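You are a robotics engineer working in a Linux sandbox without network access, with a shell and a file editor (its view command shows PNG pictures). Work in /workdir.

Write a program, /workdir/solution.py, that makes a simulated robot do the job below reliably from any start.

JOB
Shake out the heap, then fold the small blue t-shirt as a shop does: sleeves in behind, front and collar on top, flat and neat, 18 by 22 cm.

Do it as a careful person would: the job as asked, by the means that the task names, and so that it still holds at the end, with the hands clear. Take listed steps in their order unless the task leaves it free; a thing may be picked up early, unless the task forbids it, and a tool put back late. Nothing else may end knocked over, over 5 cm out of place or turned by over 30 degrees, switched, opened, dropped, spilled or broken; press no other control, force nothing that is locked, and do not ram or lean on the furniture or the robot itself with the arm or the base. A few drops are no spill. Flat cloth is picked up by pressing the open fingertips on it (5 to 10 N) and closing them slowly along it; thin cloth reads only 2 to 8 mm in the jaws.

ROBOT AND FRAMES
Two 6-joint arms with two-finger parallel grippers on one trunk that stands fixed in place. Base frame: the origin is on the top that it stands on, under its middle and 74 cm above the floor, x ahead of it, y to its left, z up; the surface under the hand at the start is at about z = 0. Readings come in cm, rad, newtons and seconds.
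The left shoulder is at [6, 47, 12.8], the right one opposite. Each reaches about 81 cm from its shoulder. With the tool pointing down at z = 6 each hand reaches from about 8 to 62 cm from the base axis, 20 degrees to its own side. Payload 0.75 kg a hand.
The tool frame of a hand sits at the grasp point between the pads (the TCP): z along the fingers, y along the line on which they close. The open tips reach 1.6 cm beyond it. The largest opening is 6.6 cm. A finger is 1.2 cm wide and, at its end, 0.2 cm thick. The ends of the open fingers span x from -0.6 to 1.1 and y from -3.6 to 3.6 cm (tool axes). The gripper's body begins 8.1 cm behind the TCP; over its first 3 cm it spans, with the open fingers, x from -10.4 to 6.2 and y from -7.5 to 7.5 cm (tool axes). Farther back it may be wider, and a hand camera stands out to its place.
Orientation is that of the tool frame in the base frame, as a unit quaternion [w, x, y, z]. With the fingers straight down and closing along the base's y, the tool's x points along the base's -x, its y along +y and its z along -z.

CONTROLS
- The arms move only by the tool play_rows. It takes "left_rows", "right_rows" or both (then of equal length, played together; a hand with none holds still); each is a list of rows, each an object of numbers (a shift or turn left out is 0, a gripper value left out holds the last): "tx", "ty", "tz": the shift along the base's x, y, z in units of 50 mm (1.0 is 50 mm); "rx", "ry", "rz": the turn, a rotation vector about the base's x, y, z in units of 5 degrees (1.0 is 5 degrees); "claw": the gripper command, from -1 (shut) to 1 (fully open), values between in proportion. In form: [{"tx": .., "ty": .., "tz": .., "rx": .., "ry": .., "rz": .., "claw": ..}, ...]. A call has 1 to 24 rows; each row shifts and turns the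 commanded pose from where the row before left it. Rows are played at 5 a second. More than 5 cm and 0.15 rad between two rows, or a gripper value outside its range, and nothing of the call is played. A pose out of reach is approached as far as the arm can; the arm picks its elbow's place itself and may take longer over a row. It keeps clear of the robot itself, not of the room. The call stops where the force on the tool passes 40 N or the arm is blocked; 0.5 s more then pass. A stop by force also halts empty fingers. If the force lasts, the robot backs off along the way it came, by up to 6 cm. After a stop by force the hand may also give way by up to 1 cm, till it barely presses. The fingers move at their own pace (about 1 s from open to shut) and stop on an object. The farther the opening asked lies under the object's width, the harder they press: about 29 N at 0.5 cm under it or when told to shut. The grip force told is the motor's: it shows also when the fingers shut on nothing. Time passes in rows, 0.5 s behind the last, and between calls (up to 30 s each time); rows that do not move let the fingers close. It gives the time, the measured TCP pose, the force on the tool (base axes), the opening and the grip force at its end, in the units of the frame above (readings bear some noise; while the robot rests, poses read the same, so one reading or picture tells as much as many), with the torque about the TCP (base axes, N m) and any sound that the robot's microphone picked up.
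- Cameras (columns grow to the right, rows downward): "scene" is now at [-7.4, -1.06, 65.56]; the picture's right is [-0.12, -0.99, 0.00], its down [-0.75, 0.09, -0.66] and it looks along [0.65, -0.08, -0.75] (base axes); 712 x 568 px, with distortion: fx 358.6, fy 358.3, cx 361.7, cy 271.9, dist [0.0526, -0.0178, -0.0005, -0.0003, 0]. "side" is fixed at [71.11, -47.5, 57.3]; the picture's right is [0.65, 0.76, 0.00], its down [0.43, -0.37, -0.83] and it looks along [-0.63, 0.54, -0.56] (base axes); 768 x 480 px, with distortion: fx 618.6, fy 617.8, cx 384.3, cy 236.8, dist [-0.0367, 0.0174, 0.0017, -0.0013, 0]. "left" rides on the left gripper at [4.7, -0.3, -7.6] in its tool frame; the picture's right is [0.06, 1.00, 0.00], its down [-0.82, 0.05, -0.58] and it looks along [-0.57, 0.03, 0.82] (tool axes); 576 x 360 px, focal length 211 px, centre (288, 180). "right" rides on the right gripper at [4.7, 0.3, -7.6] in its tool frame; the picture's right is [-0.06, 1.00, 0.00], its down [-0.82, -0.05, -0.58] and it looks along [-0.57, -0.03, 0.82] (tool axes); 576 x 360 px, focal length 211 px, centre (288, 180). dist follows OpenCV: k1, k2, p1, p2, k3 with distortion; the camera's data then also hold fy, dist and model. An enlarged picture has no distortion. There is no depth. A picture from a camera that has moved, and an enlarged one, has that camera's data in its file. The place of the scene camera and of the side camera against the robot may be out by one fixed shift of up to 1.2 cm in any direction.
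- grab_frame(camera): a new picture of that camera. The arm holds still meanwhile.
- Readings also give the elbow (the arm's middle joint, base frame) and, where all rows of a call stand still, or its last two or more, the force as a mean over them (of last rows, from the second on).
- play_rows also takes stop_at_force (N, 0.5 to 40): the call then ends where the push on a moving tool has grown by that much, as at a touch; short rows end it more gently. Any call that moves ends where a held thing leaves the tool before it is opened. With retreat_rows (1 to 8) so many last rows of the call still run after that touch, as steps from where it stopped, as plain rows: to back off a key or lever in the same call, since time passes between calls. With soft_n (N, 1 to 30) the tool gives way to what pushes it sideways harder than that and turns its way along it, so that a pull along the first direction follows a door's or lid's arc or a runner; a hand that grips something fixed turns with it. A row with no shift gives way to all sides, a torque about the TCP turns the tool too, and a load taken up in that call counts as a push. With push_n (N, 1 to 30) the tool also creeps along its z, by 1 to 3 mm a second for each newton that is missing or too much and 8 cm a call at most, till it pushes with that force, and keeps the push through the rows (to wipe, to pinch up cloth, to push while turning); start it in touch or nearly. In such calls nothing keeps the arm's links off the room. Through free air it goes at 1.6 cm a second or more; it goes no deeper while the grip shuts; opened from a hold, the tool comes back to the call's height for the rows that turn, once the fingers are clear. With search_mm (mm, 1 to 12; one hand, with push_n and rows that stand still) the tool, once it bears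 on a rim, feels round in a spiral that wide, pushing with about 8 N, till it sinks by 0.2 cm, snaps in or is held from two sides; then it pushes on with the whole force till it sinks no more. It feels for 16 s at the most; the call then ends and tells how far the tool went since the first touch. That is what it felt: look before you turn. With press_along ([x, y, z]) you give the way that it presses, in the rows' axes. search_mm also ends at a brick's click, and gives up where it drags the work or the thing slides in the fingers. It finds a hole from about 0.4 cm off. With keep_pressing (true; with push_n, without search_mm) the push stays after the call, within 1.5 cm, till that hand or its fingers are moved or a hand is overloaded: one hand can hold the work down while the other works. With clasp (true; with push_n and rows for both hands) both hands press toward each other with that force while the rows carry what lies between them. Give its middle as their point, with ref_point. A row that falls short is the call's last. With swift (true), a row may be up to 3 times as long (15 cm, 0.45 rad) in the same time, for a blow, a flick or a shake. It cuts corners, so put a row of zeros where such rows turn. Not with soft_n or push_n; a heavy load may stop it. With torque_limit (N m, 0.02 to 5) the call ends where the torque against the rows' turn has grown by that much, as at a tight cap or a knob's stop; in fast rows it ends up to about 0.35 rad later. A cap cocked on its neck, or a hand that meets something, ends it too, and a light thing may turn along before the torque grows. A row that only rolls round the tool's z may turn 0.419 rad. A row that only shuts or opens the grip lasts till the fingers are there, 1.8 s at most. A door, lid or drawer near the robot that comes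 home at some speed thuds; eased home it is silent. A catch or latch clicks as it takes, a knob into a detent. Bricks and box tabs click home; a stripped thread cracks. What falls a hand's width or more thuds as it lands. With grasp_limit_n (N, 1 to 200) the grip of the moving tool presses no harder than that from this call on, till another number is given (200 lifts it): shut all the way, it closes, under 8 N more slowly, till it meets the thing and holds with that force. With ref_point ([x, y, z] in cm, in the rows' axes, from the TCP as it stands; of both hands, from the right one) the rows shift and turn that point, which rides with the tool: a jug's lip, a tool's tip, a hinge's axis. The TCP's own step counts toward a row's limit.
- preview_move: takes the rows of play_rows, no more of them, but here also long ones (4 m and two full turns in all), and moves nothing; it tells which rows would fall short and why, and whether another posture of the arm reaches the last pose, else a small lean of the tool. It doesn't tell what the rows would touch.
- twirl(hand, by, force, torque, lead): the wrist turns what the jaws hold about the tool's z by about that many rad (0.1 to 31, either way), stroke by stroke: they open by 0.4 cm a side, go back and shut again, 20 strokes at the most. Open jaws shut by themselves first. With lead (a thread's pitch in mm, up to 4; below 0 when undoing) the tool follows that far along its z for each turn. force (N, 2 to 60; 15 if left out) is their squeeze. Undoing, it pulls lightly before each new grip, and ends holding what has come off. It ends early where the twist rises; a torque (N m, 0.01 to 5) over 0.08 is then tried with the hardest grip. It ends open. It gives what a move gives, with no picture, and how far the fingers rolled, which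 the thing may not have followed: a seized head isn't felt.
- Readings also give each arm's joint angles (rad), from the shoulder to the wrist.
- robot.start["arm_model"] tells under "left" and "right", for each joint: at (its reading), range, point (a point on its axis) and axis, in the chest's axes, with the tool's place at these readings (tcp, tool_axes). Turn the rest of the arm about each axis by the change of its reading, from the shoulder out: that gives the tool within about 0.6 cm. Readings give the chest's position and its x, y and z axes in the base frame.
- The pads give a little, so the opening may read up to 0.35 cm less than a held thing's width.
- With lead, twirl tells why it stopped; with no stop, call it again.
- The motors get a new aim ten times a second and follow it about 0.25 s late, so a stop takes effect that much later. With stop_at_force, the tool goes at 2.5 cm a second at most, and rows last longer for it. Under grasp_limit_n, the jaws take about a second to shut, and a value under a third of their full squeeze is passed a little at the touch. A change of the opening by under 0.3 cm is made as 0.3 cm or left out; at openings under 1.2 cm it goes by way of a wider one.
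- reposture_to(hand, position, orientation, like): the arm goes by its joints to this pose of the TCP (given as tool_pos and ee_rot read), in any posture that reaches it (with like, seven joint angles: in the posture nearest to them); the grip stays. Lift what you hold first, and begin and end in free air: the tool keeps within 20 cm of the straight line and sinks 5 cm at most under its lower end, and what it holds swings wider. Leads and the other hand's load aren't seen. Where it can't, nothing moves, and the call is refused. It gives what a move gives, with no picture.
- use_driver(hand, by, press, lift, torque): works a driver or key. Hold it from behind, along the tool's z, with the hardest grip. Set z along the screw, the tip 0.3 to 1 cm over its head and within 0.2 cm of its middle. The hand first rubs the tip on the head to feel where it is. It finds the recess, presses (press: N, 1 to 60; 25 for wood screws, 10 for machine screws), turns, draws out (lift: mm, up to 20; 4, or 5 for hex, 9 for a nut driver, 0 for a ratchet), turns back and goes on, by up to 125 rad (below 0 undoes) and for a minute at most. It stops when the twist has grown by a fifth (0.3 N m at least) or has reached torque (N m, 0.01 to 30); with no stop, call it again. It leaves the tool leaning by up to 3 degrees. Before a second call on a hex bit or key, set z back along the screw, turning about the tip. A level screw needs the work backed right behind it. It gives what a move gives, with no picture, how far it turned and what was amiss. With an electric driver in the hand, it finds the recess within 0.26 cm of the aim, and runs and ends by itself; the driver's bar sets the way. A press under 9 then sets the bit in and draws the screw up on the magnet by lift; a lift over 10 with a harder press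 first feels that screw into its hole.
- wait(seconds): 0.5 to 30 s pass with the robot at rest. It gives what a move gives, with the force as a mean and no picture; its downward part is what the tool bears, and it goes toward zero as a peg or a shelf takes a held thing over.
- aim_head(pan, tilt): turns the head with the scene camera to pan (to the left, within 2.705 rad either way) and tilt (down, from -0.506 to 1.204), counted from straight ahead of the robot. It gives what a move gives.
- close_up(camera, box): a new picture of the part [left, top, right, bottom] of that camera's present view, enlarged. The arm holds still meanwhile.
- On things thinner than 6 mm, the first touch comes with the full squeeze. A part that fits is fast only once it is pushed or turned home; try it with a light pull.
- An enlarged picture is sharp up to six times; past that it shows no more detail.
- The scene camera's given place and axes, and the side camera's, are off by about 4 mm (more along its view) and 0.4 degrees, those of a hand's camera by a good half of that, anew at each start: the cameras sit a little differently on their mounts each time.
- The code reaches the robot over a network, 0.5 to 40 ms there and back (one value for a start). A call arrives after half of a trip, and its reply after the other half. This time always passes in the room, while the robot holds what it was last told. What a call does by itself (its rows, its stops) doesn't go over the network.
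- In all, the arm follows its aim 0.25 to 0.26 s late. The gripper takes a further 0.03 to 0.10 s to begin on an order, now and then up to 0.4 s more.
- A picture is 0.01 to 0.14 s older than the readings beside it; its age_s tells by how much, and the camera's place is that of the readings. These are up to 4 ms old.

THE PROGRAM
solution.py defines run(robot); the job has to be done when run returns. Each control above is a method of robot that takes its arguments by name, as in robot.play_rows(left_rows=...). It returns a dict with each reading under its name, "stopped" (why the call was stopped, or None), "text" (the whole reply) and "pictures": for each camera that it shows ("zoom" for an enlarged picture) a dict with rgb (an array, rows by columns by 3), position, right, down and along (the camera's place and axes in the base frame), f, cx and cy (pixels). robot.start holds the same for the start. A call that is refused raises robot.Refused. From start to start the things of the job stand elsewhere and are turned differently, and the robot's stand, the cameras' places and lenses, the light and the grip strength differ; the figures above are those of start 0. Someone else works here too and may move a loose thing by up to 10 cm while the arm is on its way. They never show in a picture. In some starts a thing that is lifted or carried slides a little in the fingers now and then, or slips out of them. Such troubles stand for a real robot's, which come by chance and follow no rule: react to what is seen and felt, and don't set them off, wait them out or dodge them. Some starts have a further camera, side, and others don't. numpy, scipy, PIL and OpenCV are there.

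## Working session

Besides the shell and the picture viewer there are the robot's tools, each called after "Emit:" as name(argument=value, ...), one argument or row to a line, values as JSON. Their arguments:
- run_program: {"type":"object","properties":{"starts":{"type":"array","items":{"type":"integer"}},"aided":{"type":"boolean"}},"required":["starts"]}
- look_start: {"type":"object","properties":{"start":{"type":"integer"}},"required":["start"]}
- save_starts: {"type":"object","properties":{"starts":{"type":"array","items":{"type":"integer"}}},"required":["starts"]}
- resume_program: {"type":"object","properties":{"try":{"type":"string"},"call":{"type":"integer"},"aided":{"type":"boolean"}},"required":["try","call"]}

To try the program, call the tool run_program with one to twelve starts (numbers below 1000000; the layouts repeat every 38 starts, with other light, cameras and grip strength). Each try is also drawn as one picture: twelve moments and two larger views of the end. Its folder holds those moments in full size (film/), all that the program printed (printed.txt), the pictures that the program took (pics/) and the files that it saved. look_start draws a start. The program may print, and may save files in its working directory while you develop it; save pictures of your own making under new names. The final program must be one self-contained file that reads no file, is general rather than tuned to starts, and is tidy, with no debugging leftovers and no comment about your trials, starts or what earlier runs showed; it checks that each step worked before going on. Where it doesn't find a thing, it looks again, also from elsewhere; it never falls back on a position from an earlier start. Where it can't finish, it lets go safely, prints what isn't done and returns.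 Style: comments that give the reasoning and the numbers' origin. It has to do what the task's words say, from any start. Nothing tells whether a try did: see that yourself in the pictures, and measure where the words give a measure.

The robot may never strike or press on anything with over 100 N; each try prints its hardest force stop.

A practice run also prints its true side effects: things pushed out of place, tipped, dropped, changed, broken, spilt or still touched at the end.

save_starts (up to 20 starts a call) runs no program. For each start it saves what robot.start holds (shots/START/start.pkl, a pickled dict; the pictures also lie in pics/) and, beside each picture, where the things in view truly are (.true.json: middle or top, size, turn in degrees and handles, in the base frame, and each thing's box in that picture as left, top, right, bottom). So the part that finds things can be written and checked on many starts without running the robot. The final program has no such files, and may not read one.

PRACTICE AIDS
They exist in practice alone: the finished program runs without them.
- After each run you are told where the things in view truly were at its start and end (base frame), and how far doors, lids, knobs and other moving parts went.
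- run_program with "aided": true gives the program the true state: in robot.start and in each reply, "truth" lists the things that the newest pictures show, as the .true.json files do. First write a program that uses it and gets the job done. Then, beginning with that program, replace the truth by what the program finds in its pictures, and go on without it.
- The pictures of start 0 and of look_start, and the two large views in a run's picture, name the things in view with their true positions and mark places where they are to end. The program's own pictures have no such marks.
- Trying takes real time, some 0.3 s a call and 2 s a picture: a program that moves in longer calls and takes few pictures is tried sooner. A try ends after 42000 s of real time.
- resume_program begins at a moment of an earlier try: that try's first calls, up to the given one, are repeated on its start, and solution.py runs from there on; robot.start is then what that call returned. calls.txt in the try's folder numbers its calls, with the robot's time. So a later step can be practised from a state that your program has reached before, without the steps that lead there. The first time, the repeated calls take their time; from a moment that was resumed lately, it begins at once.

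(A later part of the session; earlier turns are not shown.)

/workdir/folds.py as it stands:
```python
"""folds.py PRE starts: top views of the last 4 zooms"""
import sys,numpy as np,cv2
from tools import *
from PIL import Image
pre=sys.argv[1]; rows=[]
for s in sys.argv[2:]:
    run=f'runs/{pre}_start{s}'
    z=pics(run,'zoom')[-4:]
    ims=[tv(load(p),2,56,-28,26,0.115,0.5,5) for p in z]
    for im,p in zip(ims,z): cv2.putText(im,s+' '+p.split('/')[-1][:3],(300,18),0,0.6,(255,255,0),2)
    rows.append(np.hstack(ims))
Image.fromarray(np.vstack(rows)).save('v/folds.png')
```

View /workdir/v/folds.png

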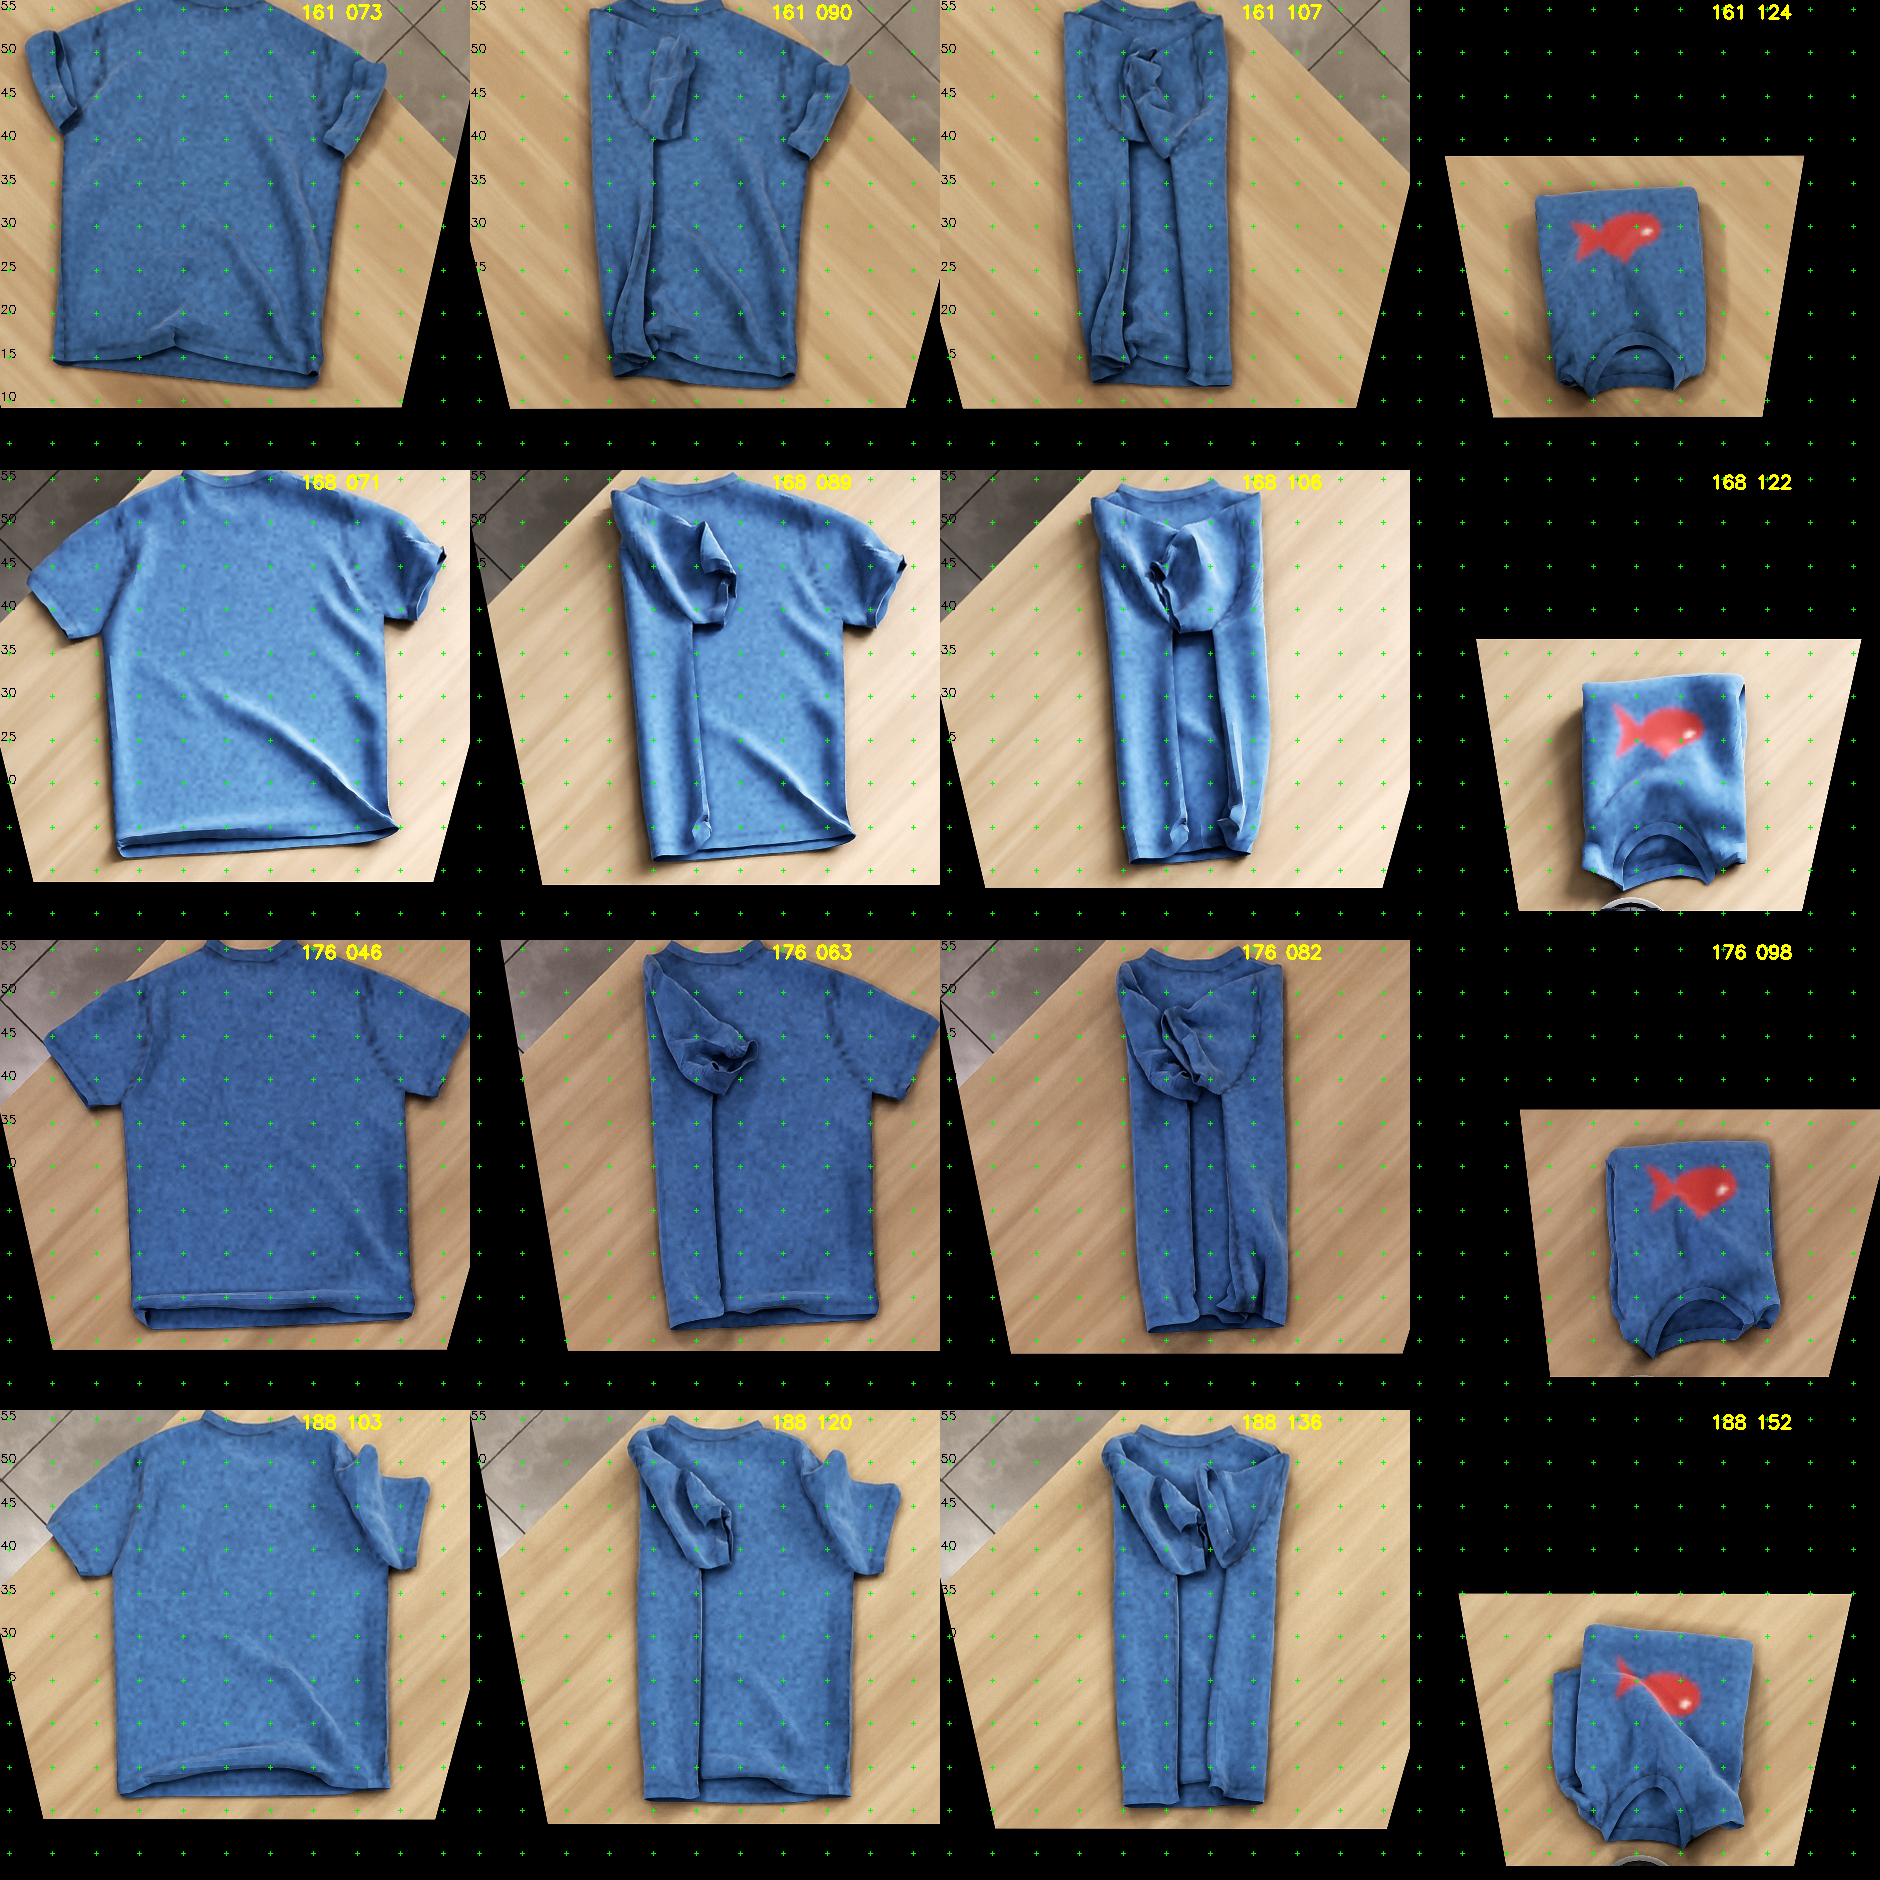

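```bash
cd /workdir && python3 folds.py 011 154 186 156 175 && wc -l src/main.py && cat src/variants.py
```

```text
1033 src/main.py
rng = np.random.default_rng(int(np.asarray(robot.start["pictures"]["scene"]["rgb"], np.int64).sum()) % 100000)
pick = lambda *a, rng=rng: a[int(rng.integers(len(a)))]
V.update(lean=pick(0.5, 0.8), hem=pick(1.8, 2.3), sweep=pick(0, 1),
         sides=[dict(d=pick(1.6, 2.2), lean=pick(0.15, 0.65), sweep=pick(0, 1)), dict(d=pick(1.6, 2.2), lean=pick(0.15, 0.65), sweep=pick(0, 1))],
         deep=pick(2.8, 3.8), over=pick(0.55, 0.8), endlean=pick(0.25, 0.7), tmax=120, rounds=7)
LOG("V", V)
```

```bash
cd /workdir && sed -n 1,420p src/main.py
```

```text
"""Shake out a heaped T-shirt and fold it as a shop does."""
from collections import namedtuple

import cv2
import numpy as np
from scipy import ndimage
from scipy.spatial.transform import Rotation

V = {}  #DEV
def LOG(*a):  #DEV
    with open("log.txt", "a") as f:  #DEV
        print(*[np.round(x, 2).tolist() if isinstance(x, (np.ndarray, float, np.floating)) else x for x in a], file=f)  #DEV

BODY, LENGTH = 31.5, 43.5
WIDE, LONG = 18.0, 22.0

HANDS = ("left", "right")
SIDE = {"left": 1, "right": -1}
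HAND = {1: "left", -1: "right"}
UP = np.array([0.0, 0.0, 1.0])


class Mishap(Exception):
    """A step did not work; the hands let go and the shirt is looked at afresh."""


# ---------------------------------------------------------------- geometry

def norm(v):
    return np.linalg.norm(v, axis=-1)


def unit(v):
    return v / np.maximum(norm(v), 1e-9)[..., None]


def wrap(angle):
    return (angle + np.pi) % (2 * np.pi) - np.pi


def bearing(v):
    return np.arctan2(v[..., 1], v[..., 0])


def flat(angle):
    return np.stack([np.cos(angle), np.sin(angle), np.zeros_like(angle)], -1)


def level(point, z):
    return np.array([point[0], point[1], z], float)


def spin(vectors):
    vectors = np.asarray(vectors, float)
    return Rotation.from_rotvec(vectors.reshape(-1, 3)).as_matrix().reshape(vectors.shape + (3,))


def turns_between(matrices):
    return Rotation.from_matrix(matrices[1:] @ matrices[:-1].transpose(0, 2, 1)).as_rotvec()


def mesh(*axes):
    return np.meshgrid(*axes, indexing="ij")


def arch(start, end, rise):
    """Places along half an ellipse whose height is that share of its length."""
    t = np.linspace(0, np.pi, 13)[1:, None]
    return start + (end - start) * (1 - np.cos(t)) / 2 + rise * norm(end - start) * np.sin(t) * UP


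class Frame:
    """Axes on the table: u runs from the hem toward the collar, w to its left."""

    def __init__(self, origin, angle):
        self.origin, self.angle = level(origin, 0), float(angle)
        self.u, self.w = flat(self.angle), flat(self.angle + np.pi / 2)

    def at(self, u, w, z=0.0):
        u, w, z = (np.asarray(a, float)[..., None] for a in (u, w, z))
        return self.origin + u * self.u + w * self.w + z * UP

    def of(self, points):
        return (points - self.origin) @ self.u, (points - self.origin) @ self.w


# ---------------------------------------------------------------- the arms

SHOULDER = {h: np.array([6.0, 47.0 * SIDE[h], 12.8]) for h in HANDS}
UPPER, FORE, WRIST, FINGER = 30.6, 30.0, 20.0, 1.6
DOWN = np.diag([-1.0, 1.0, -1.0])
GRIPPER = np.array([[0, 0, -1.6, 1.2], [0, 0, -4.6, 2.6], [0, -2.5, -7.6, 2.5], [0, 2.5, -7.6, 2.5],
                    [0, -5.2, -11.4, 2.8], [0, 5.2, -11.4, 2.8], [0, 0, -11.6, 4], [-7.6, 0, -12.6, 3.6],
                    [4.2, 0, -10.6, 2.4], [0, 0, -16.6, 3.8], [0, 0, -21.6, 3.8]])
FIXTURES = np.array([[0, 0, 2, 5.5], [-0.8, 0, 8, 3.7], [-2, 0, 14, 3], [-3.3, 0, 20, 2.6], [-4.6, 0, 26, 2.6],
                     [-6, 0, 32, 2.6], [6, 47, 5, 9.5], [6, -47, 5, 9.5]])


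def heading(hand, tip):
    return bearing(tip - SHOULDER[hand])


def posture(hand, tip, turn):
    """(how far a pose lies beyond the joints' ranges, the elbow's place)."""
    wrist = tip - (WRIST + FINGER) * turn[..., 2] - SHOULDER[hand]
    far, out = norm(wrist), flat(bearing(wrist))
    span = np.clip(far, 8, UPPER + FORE - 0.01)
    upper = np.arccos(wrist[..., 2] / far) - np.arccos((UPPER**2 + span**2 - FORE**2) / (2 * UPPER * span))
    elbow = UPPER * (np.sin(upper)[..., None] * out + np.cos(upper)[..., None] * UP)
    fore, across = unit(wrist - elbow), np.cross(UP, out)
    along = lambda a, b: (a * b).sum(-1)
    pitch = np.arccos(np.clip(along(fore, turn[..., 2]), -1, 1))
    twist = np.arctan2(along(across, turn[..., 2]), along(np.cross(across, fore), turn[..., 2]))
    roll = np.arctan2(along(fore, turn[..., 1]), -along(fore, turn[..., 0]))
    beyond = [(far - 59.4) / WRIST, (14 - far) / WRIST, upper - 1.35, pitch - 2.1, 0.25 - pitch,
              abs(twist) - 2.0, abs(roll) - 2.5]
    return np.maximum(beyond, 0).sum(0), SHOULDER[hand] + elbow


def spheres(hand, tip, turn):
    """Balls (x, y, z, radius) that cover the gripper and the forearm."""
    centres = np.asarray(tip)[..., None, :] + GRIPPER[:, :3] @ np.swapaxes(turn, -1, -2)
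    wrist, elbow = centres[..., -1:, :], posture(hand, tip, turn)[1][..., None, :]
    centres = np.concatenate([centres, wrist + np.linspace(1 / 6, 1, 6)[:, None] * (elbow - wrist)], -2)
    radii = np.broadcast_to(np.r_[GRIPPER[:, 3], [3.8] * 6][:, None], centres.shape[:-1] + (1,))
    return np.concatenate([centres, radii], -1)


def gap(a, b):
    a, b = a[..., :, None, :], b[..., None, :, :]
    return (norm(a[..., :3] - b[..., :3]) - a[..., 3] - b[..., 3]).min((-1, -2))


def join(angles):
    """The tool's turn from (tilt about x, tilt about y, yaw)."""
    angles = np.asarray(angles, float)
    return spin(angles * [1, 1, 0]) @ spin(angles * UP) @ DOWN


def split(hand, tip, turn):
    """The inverse of join, with the yaw on the side that the wrist can pass through."""
    tilt = unit(np.cross(turn[:, 2], UP)) * np.arccos(np.clip(-turn[2, 2], -1, 1))
    yaw, ahead = bearing(-(spin(-tilt) @ turn)[:, 0]), heading(hand, tip)
    return np.array([tilt[0], tilt[1], ahead + wrap(yaw - ahead)])


def within_reach(hand, tips, angles):
    """The turns for a path, each leaned in the arm's plane as little as its reach needs."""
    ahead, leans = heading(hand, tips), np.arange(-0.9, 1.5, 0.03)
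    angles = np.c_[angles[:, :2], ahead + np.clip(angles[:, 2] - ahead, -2.4, 2.4)]
    turns = spin(flat(ahead - np.pi / 2)[:, None] * leans[:, None]) @ join(angles)[:, None]
    best = np.argmin(50 * posture(hand, tips[:, None], turns)[0] + abs(leans), 1)
    return turns[np.arange(len(tips)), best]


def best_turns(options, obstacles=FIXTURES):
    """(cost, turns) of the cheapest poses that are in reach and clear; options: hand -> (tip, turns, costs)."""
    kept = []
    for hand, (tip, turns, costs) in options.items():
        balls = spheres(hand, tip, turns)
        fine = (posture(hand, tip, turns)[0] == 0) & (gap(balls, obstacles) > 1.2)
        fine &= (balls[:, 2:, 2] - balls[:, 2:, 3]).min(1) > 1
        order = np.flatnonzero(fine)[np.argsort(costs[fine])][:250]
        if not len(order):
            return np.inf, None
        kept.append((costs[order], turns[order], balls[order]))
    if len(kept) == 1:
        return kept[0][0][0], dict.fromkeys(options, kept[0][1][0])
    best, (costs, turns, balls) = (np.inf, None), kept[1]
    for cost, turn, own in zip(*kept[0]):
        if cost + costs[0] >= best[0]:
            break
        free = np.flatnonzero(gap(balls, own) > 1.8)
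        if len(free) and cost + costs[free[0]] < best[0]:
            best = cost + costs[free[0]], dict(zip(options, (turn, turns[free[0]])))
    return best


Grip = namedtuple("Grip", "point closing inward opening finger later")


def tip_grip(corner, depth, opening):
    """The fingers stand astride a pointed end."""
    return Grip(corner.point + depth * corner.inward, bearing(corner.inward) + np.pi / 2, corner.inward, opening, np.zeros(3), 0.0)


def edge_grip(edge, across, depth, inward, later=0.0):
    """One fingertip lands on the cloth, depth inside its edge, the other on the table beyond it."""
    opening = depth + 1.2
    return Grip(edge + (depth - opening / 2) * across, bearing(across), unit(inward), opening, opening / 2 * across, later)


def plan_pinch(grips, obstacles):
    """Turns for pinching: both fingertips level, so the tool leans only about the closing line."""
    options = {}
    for hand, grip in grips.items():
        yaw, lean = (a.ravel() for a in mesh(np.radians(np.arange(0, 360, 15)), np.radians(np.arange(-48, 49, 4))))
        off = wrap(2 * yaw) / 2
        yaw = yaw + grip.closing + np.pi / 2
        turns = join(yaw[:, None] * UP) @ spin(lean[:, None] * [0, 1, 0])
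        roll = wrap(yaw - heading(hand, grip.point))
        costs = 0.6 * off**2 + 1.5 * lean**2 + 0.03 * roll**2 + 0.06 * (roll + grip.later)**2
        high = posture(hand, level(grip.point, 4), turns)[0] == 0
        options[hand] = level(grip.point, 0), turns[high], costs[high]
    return best_turns(options, obstacles)


def plan_carry(tips, wishes):
    """Turns near the wished ones for holding cloth at these places."""
    steps = np.stack([a.ravel() for a in mesh(*[np.arange(-0.9, 0.91, 0.15)] * 2, np.arange(-1.2, 1.21, 0.3))], -1)
    changes, costs = join(steps) @ DOWN, steps**2 @ [1, 1, 0.5]
    return best_turns({h: (tips[h], changes @ wishes[h], costs) for h in tips})[1] or wishes


Leg = namedtuple("Leg", "step tips turns openings", defaults=(None, None))
FAST, FREE, SAMPLES = 4.6, 8.0, 61


class Rig:
    """The robot, steered by the place of the fingertips."""

    def __init__(self, robot):
        self.robot, self.now, self.bias = robot, dict(robot.start), np.zeros(3)
        self.n = 0  #DEV

    def turn(self, hand):
        return Rotation.from_quat(np.roll(self.now[hand + "_ee_rot"], -1)).as_matrix()

    def tip(self, hand):
        return np.array(self.now[hand + "_tool_pos"]) + FINGER * self.turn(hand)[:, 2]

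    def holds(self, hand):
        return 0.08 < self.now[hand + "_gripper_width"] < 2.4

    def play(self, rows, **options):
        for first in range(0, len(next(iter(rows.values()))), 24):
            self.now.update(self.robot.play_rows(**{h + "_rows": r[first:first + 24] for h, r in rows.items()}, **options))
            self.n += 1; r = self.now  #DEV
            LOG(f"  [{self.n}] t={r['t']} rows={len(next(iter(rows.values())))} stop={r['stopped']}", *[f"{h[0].upper()} {np.round(self.tip(h), 1).tolist()} F{r[h + '_contact_force']} w{r[h + '_gripper_width']} g{r[h + '_gripper_force']}" for h in rows])  #DEV
            for line in r["text"].split("\n"):  #DEV
                if not line.startswith(("t:", "left_", "right_", "chest", "head pan", "left joints", "right joints")): LOG("     |", line)  #DEV
            if self.now["stopped"]:
                return False
        return True

    def apart(self, tips, angles):
        """The turns along a stretch, whose places are bent aside where an arm would come too near the other or the post."""
        inner = np.minimum(6 - abs(np.linspace(-6, 6, SAMPLES)), 1)

        def shove(room):
            lack = np.maximum(np.minimum(3.0, min(room[0], room[-1]) + 2 * inner) - room, 0)
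            return (ndimage.gaussian_filter1d(ndimage.maximum_filter1d(lack, 15), 3) * inner)[:, None]

        for tries in range(4, -1, -1):
            turns = {h: within_reach(h, tips[h], angles[h]) for h in tips}
            poses = {h: (tips[h], turns[h]) if h in tips else (self.tip(h), self.turn(h)) for h in HANDS}
            balls = {h: spheres(h, *poses[h]) for h in HANDS}
            away = shove(gap(balls["left"], balls["right"])) * unit((poses["left"][0] - poses["right"][0]) * [1, 1, 0])
            bends = {h: SIDE[h] * away / len(tips) + shove(gap(balls[h], FIXTURES)) * flat(0.0) for h in tips}
            if not tries or max(abs(bend).max() for bend in bends.values()) < 0.2:
                return turns
            tips.update({h: tips[h] + bends[h] for h in tips})

    def move(self, *legs):
        """Follow the legs from the measured pose; False if the call was stopped."""
        hands, swift = list(legs[0].tips), any(leg.step > FAST for leg in legs)
        rows = {h: [] for h in hands}
        pose = {h: (self.tip(h), self.turn(h)) for h in hands}
        aim = {h: split(h, *pose[h]) for h in hands}
        t = np.linspace(0, 1, SAMPLES)
        for leg in legs:
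            tips, angles, paths, effort = {}, {}, {}, 0
            for h in hands:
                marks = np.vstack([pose[h][0], leg.tips[h]])
                tips[h] = np.stack([np.interp(t, np.linspace(0, 1, len(marks)), m) for m in marks.T], -1)
                start, aim[h] = aim[h], split(h, tips[h][-1], leg.turns[h]) if leg.turns else aim[h]
                angles[h] = start + t[:, None] * (aim[h] - start)
            for h, turns in self.apart(tips, angles).items():
                turns[0] = pose[h][1]
                paths[h], pose[h] = (tips[h] - FINGER * turns[..., 2], turns), (tips[h][-1], turns[-1])
                effort = np.maximum(effort, np.maximum(norm(np.diff(tips[h], axis=0)) / leg.step,
                                                       norm(turns_between(turns)) / (0.03 * max(leg.step, FAST))))
            effort = np.r_[0, np.cumsum(effort + 1e-6)]
            stops = np.interp(np.linspace(0, effort[-1], int(effort[-1] + 0.9) + 1), effort, np.arange(SAMPLES))
            stops = np.unique(np.r_[np.round(stops), SAMPLES - 1].astype(int))
            moves = {h: np.c_[np.diff(p[stops], axis=0), turns_between(r[stops])] for h, (p, r) in paths.items()}
            parts = np.max([np.maximum(norm(m[:, :3]) / 4.99, norm(m[:, 3:]) / 0.149) for m in moves.values()], 0)
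            parts = np.maximum(np.ceil(parts / (3 if swift else 1)), 1).astype(int)
            for h, m in moves.items():
                for step in np.repeat(m / parts[:, None], parts, 0):
                    row = dict(zip(("tx", "ty", "tz", "rx", "ry", "rz"), (np.r_[step[:3], np.degrees(step[3:])] / 5).tolist()))
                    rows[h].append({**row, "claw": leg.openings[h] / 3.3 - 1} if leg.openings else row)
        LOG("  to", *[pose[h][0] for h in hands])  #DEV
        return self.play(rows, swift=swift)

    def open(self, hands, opening):
        self.play({h: [{"claw": opening / 3.3 - 1}] for h in hands})

    def press_and_shut(self, hands):
        self.play({h: [{"tz": 0}] * 4 + [{"claw": -1}] for h in hands}, push_n=6, press_along=[0, 0, -1])

    def wait(self, seconds):
        self.now.update(self.robot.wait(seconds=seconds))
        self.n += 1  #DEV

    def plan(self, grips):
        return plan_pinch(grips, np.vstack([FIXTURES] + [spheres(h, self.tip(h), self.turn(h)) for h in HANDS if h not in grips]))

    def head(self, pan, tilt):
        self.now.update(self.robot.aim_head(pan=pan, tilt=tilt))
        self.n += 1  #DEV

    def picture(self, camera="scene"):
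        """A picture with the robot's own parts blacked out."""
        reply = self.robot.grab_frame(camera=camera)
        self.n += 1; LOG(f"  [{self.n}] pic", camera, reply.get("truth", "") if camera == "scene" else "")  #DEV
        shot = dict(reply["pictures"][camera])
        shot["rgb"] = rgb = np.array(shot["rgb"], np.uint8, order="C")
        if camera == "scene":
            shot["position"] = self.bias + shot["position"]
            for ball in np.vstack([spheres(h, self.tip(h), self.turn(h))[1:] for h in HANDS]):
                depth = (ball[:3] - shot["position"]) @ shot["along"]
                centre = tuple(int(c) for c in project(shot, ball[:3]))
                cv2.circle(rgb, centre, int(shot["f"] * (ball[3] + 0.5) / max(depth, 5)), (0, 0, 0), -1)
        else:
            half = self.now[camera + "_gripper_width"] / 2 * self.turn(camera)[:, 1]
            for side in (1, -1):
                outline = np.array([[-6, -7], [120, 22], [400, 45], [400, 300], [45, 300]]) * [side, 1]
                cv2.fillPoly(rgb, [(project(shot, self.tip(camera) + side * half) + outline).astype(np.int32)], (0, 0, 0))
        return shot


# ---------------------------------------------------------------- seeing

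CELL = 0.2
GRID = np.stack(mesh(np.arange(-12, 75, CELL), np.arange(-50, 50, CELL), [0.0]), -1)[:, :, 0]
NAP = 0.5 * UP


def project(shot, points):
    rays = points - np.asarray(shot["position"], float)
    depth = np.maximum(rays @ shot["along"], 1e-2)
    x, y = np.clip(rays @ shot["right"] / depth, -2, 2), np.clip(rays @ shot["down"] / depth, -2, 2)
    if shot.get("dist") is not None:
        k1, k2, p1, p2, k3 = shot["dist"]
        r2 = np.minimum(x * x + y * y, 2.5)
        stretch = 1 + k1 * r2 + k2 * r2**2 + k3 * r2**3
        x, y = (x * stretch + 2 * p1 * x * y + p2 * (r2 + 2 * x * x),
                y * stretch + p1 * (r2 + 2 * y * y) + 2 * p2 * x * y)
    return np.stack([shot["f"] * x + shot["cx"], shot.get("fy", shot["f"]) * y + shot["cy"]], -1)


def sample(shot, points):
    pixels = project(shot, points).astype(np.float32)
    return cv2.remap(cv2.GaussianBlur(shot["rgb"], (0, 0), 0.6), pixels[..., 0], pixels[..., 1], cv2.INTER_LINEAR)


def largest(mask):
    labels, count = ndimage.label(mask)
    return labels == 1 + np.argmax(np.bincount(labels.ravel())[1:]) if count else mask


View = namedtuple("View", "cloth fish bare")


def is_blue(colours):
    r, g, b = np.moveaxis(colours.astype(float), -1, 0)
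    return (b - r > 0.3 * b + 4) & (g > r) & (b > g)


def is_bare(colours):
    return (colours[..., 0] > 45) & (colours[..., 0] >= 0.95 * colours[..., 2])


def see(shot, points=GRID + NAP):
    """What the picture shows at these points: the shirt, its red print, and what is surely not shirt."""
    colours = sample(shot, points)
    blue = ndimage.binary_opening(is_blue(colours))
    shirt = largest(ndimage.binary_closing(blue, iterations=2))
    hull = np.zeros(shirt.shape, np.uint8)
    if shirt.any():
        cv2.fillConvexPoly(hull, cv2.convexHull(cv2.findNonZero(shirt.astype(np.uint8))), 1)
    r, g, b = np.moveaxis(colours.astype(float), -1, 0)
    bright = r > 0.7 * b[shirt].sum() / max(shirt.sum(), 1)
    fish = ndimage.binary_opening((r > 1.7 * g + 10) & (r > 1.5 * b) & (b > 0.8 * g) & bright) & (hull > 0)
    shirt = ndimage.binary_fill_holes(largest(shirt | ndimage.binary_closing(shirt | fish, iterations=2)))
    return View(shirt, fish & shirt, ~shirt & is_bare(colours))


def area(mask):
    return mask.sum() * CELL**2


def covers(mask, points):
    cells = np.round((points - GRID[0, 0])[..., :2] / CELL).astype(int)
    return mask[tuple(np.moveaxis(np.clip(cells, 0, np.array(mask.shape) - 1), -1, 0))]


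class Table:
    """The straight edges of the table ahead of the robot."""

    def __init__(self, shot):
        rays = Frame((0, 0), 0).origin + flat(np.radians(np.arange(-62, 63)))[:, None] * np.arange(12, 85, CELL)[:, None]
        colour = sample(shot, rays).astype(float)
        unknown = ndimage.binary_dilation((colour.max(-1) == 0) | covers(see(shot).cloth, rays), np.ones((3, 21)))
        slope = ndimage.gaussian_filter1d(np.log(colour + 10), 1.2, axis=1, order=1)
        step = (np.maximum(-slope[..., 0], 1.5 * (slope[..., 2] - slope[..., 0])) > 0.04) & ~unknown
        hits = rays[np.arange(len(rays)), np.minimum(step.argmax(1) + 1, rays.shape[1] - 1)][step.any(1)]
        self.bias = np.zeros(3)
        self.edges, normals = [(flat(0.0), 85.0)], flat(np.radians(np.arange(-100, 100, 0.5)))
        left = hits
        while len(left) >= 10:
            offsets = normals @ left.T
            near = abs(offsets[:, :, None] - offsets[:, None, :]) < 0.4
            which, through = np.unravel_index(np.argmax(near.sum(-1) * (offsets > 25)), offsets.shape)
            on_line = near[which, through]
            if on_line.sum() < 10:
                break
            distance = offsets[which][on_line].mean()
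            if (hits @ normals[which] > distance + 1.5).sum() < on_line.sum():
```

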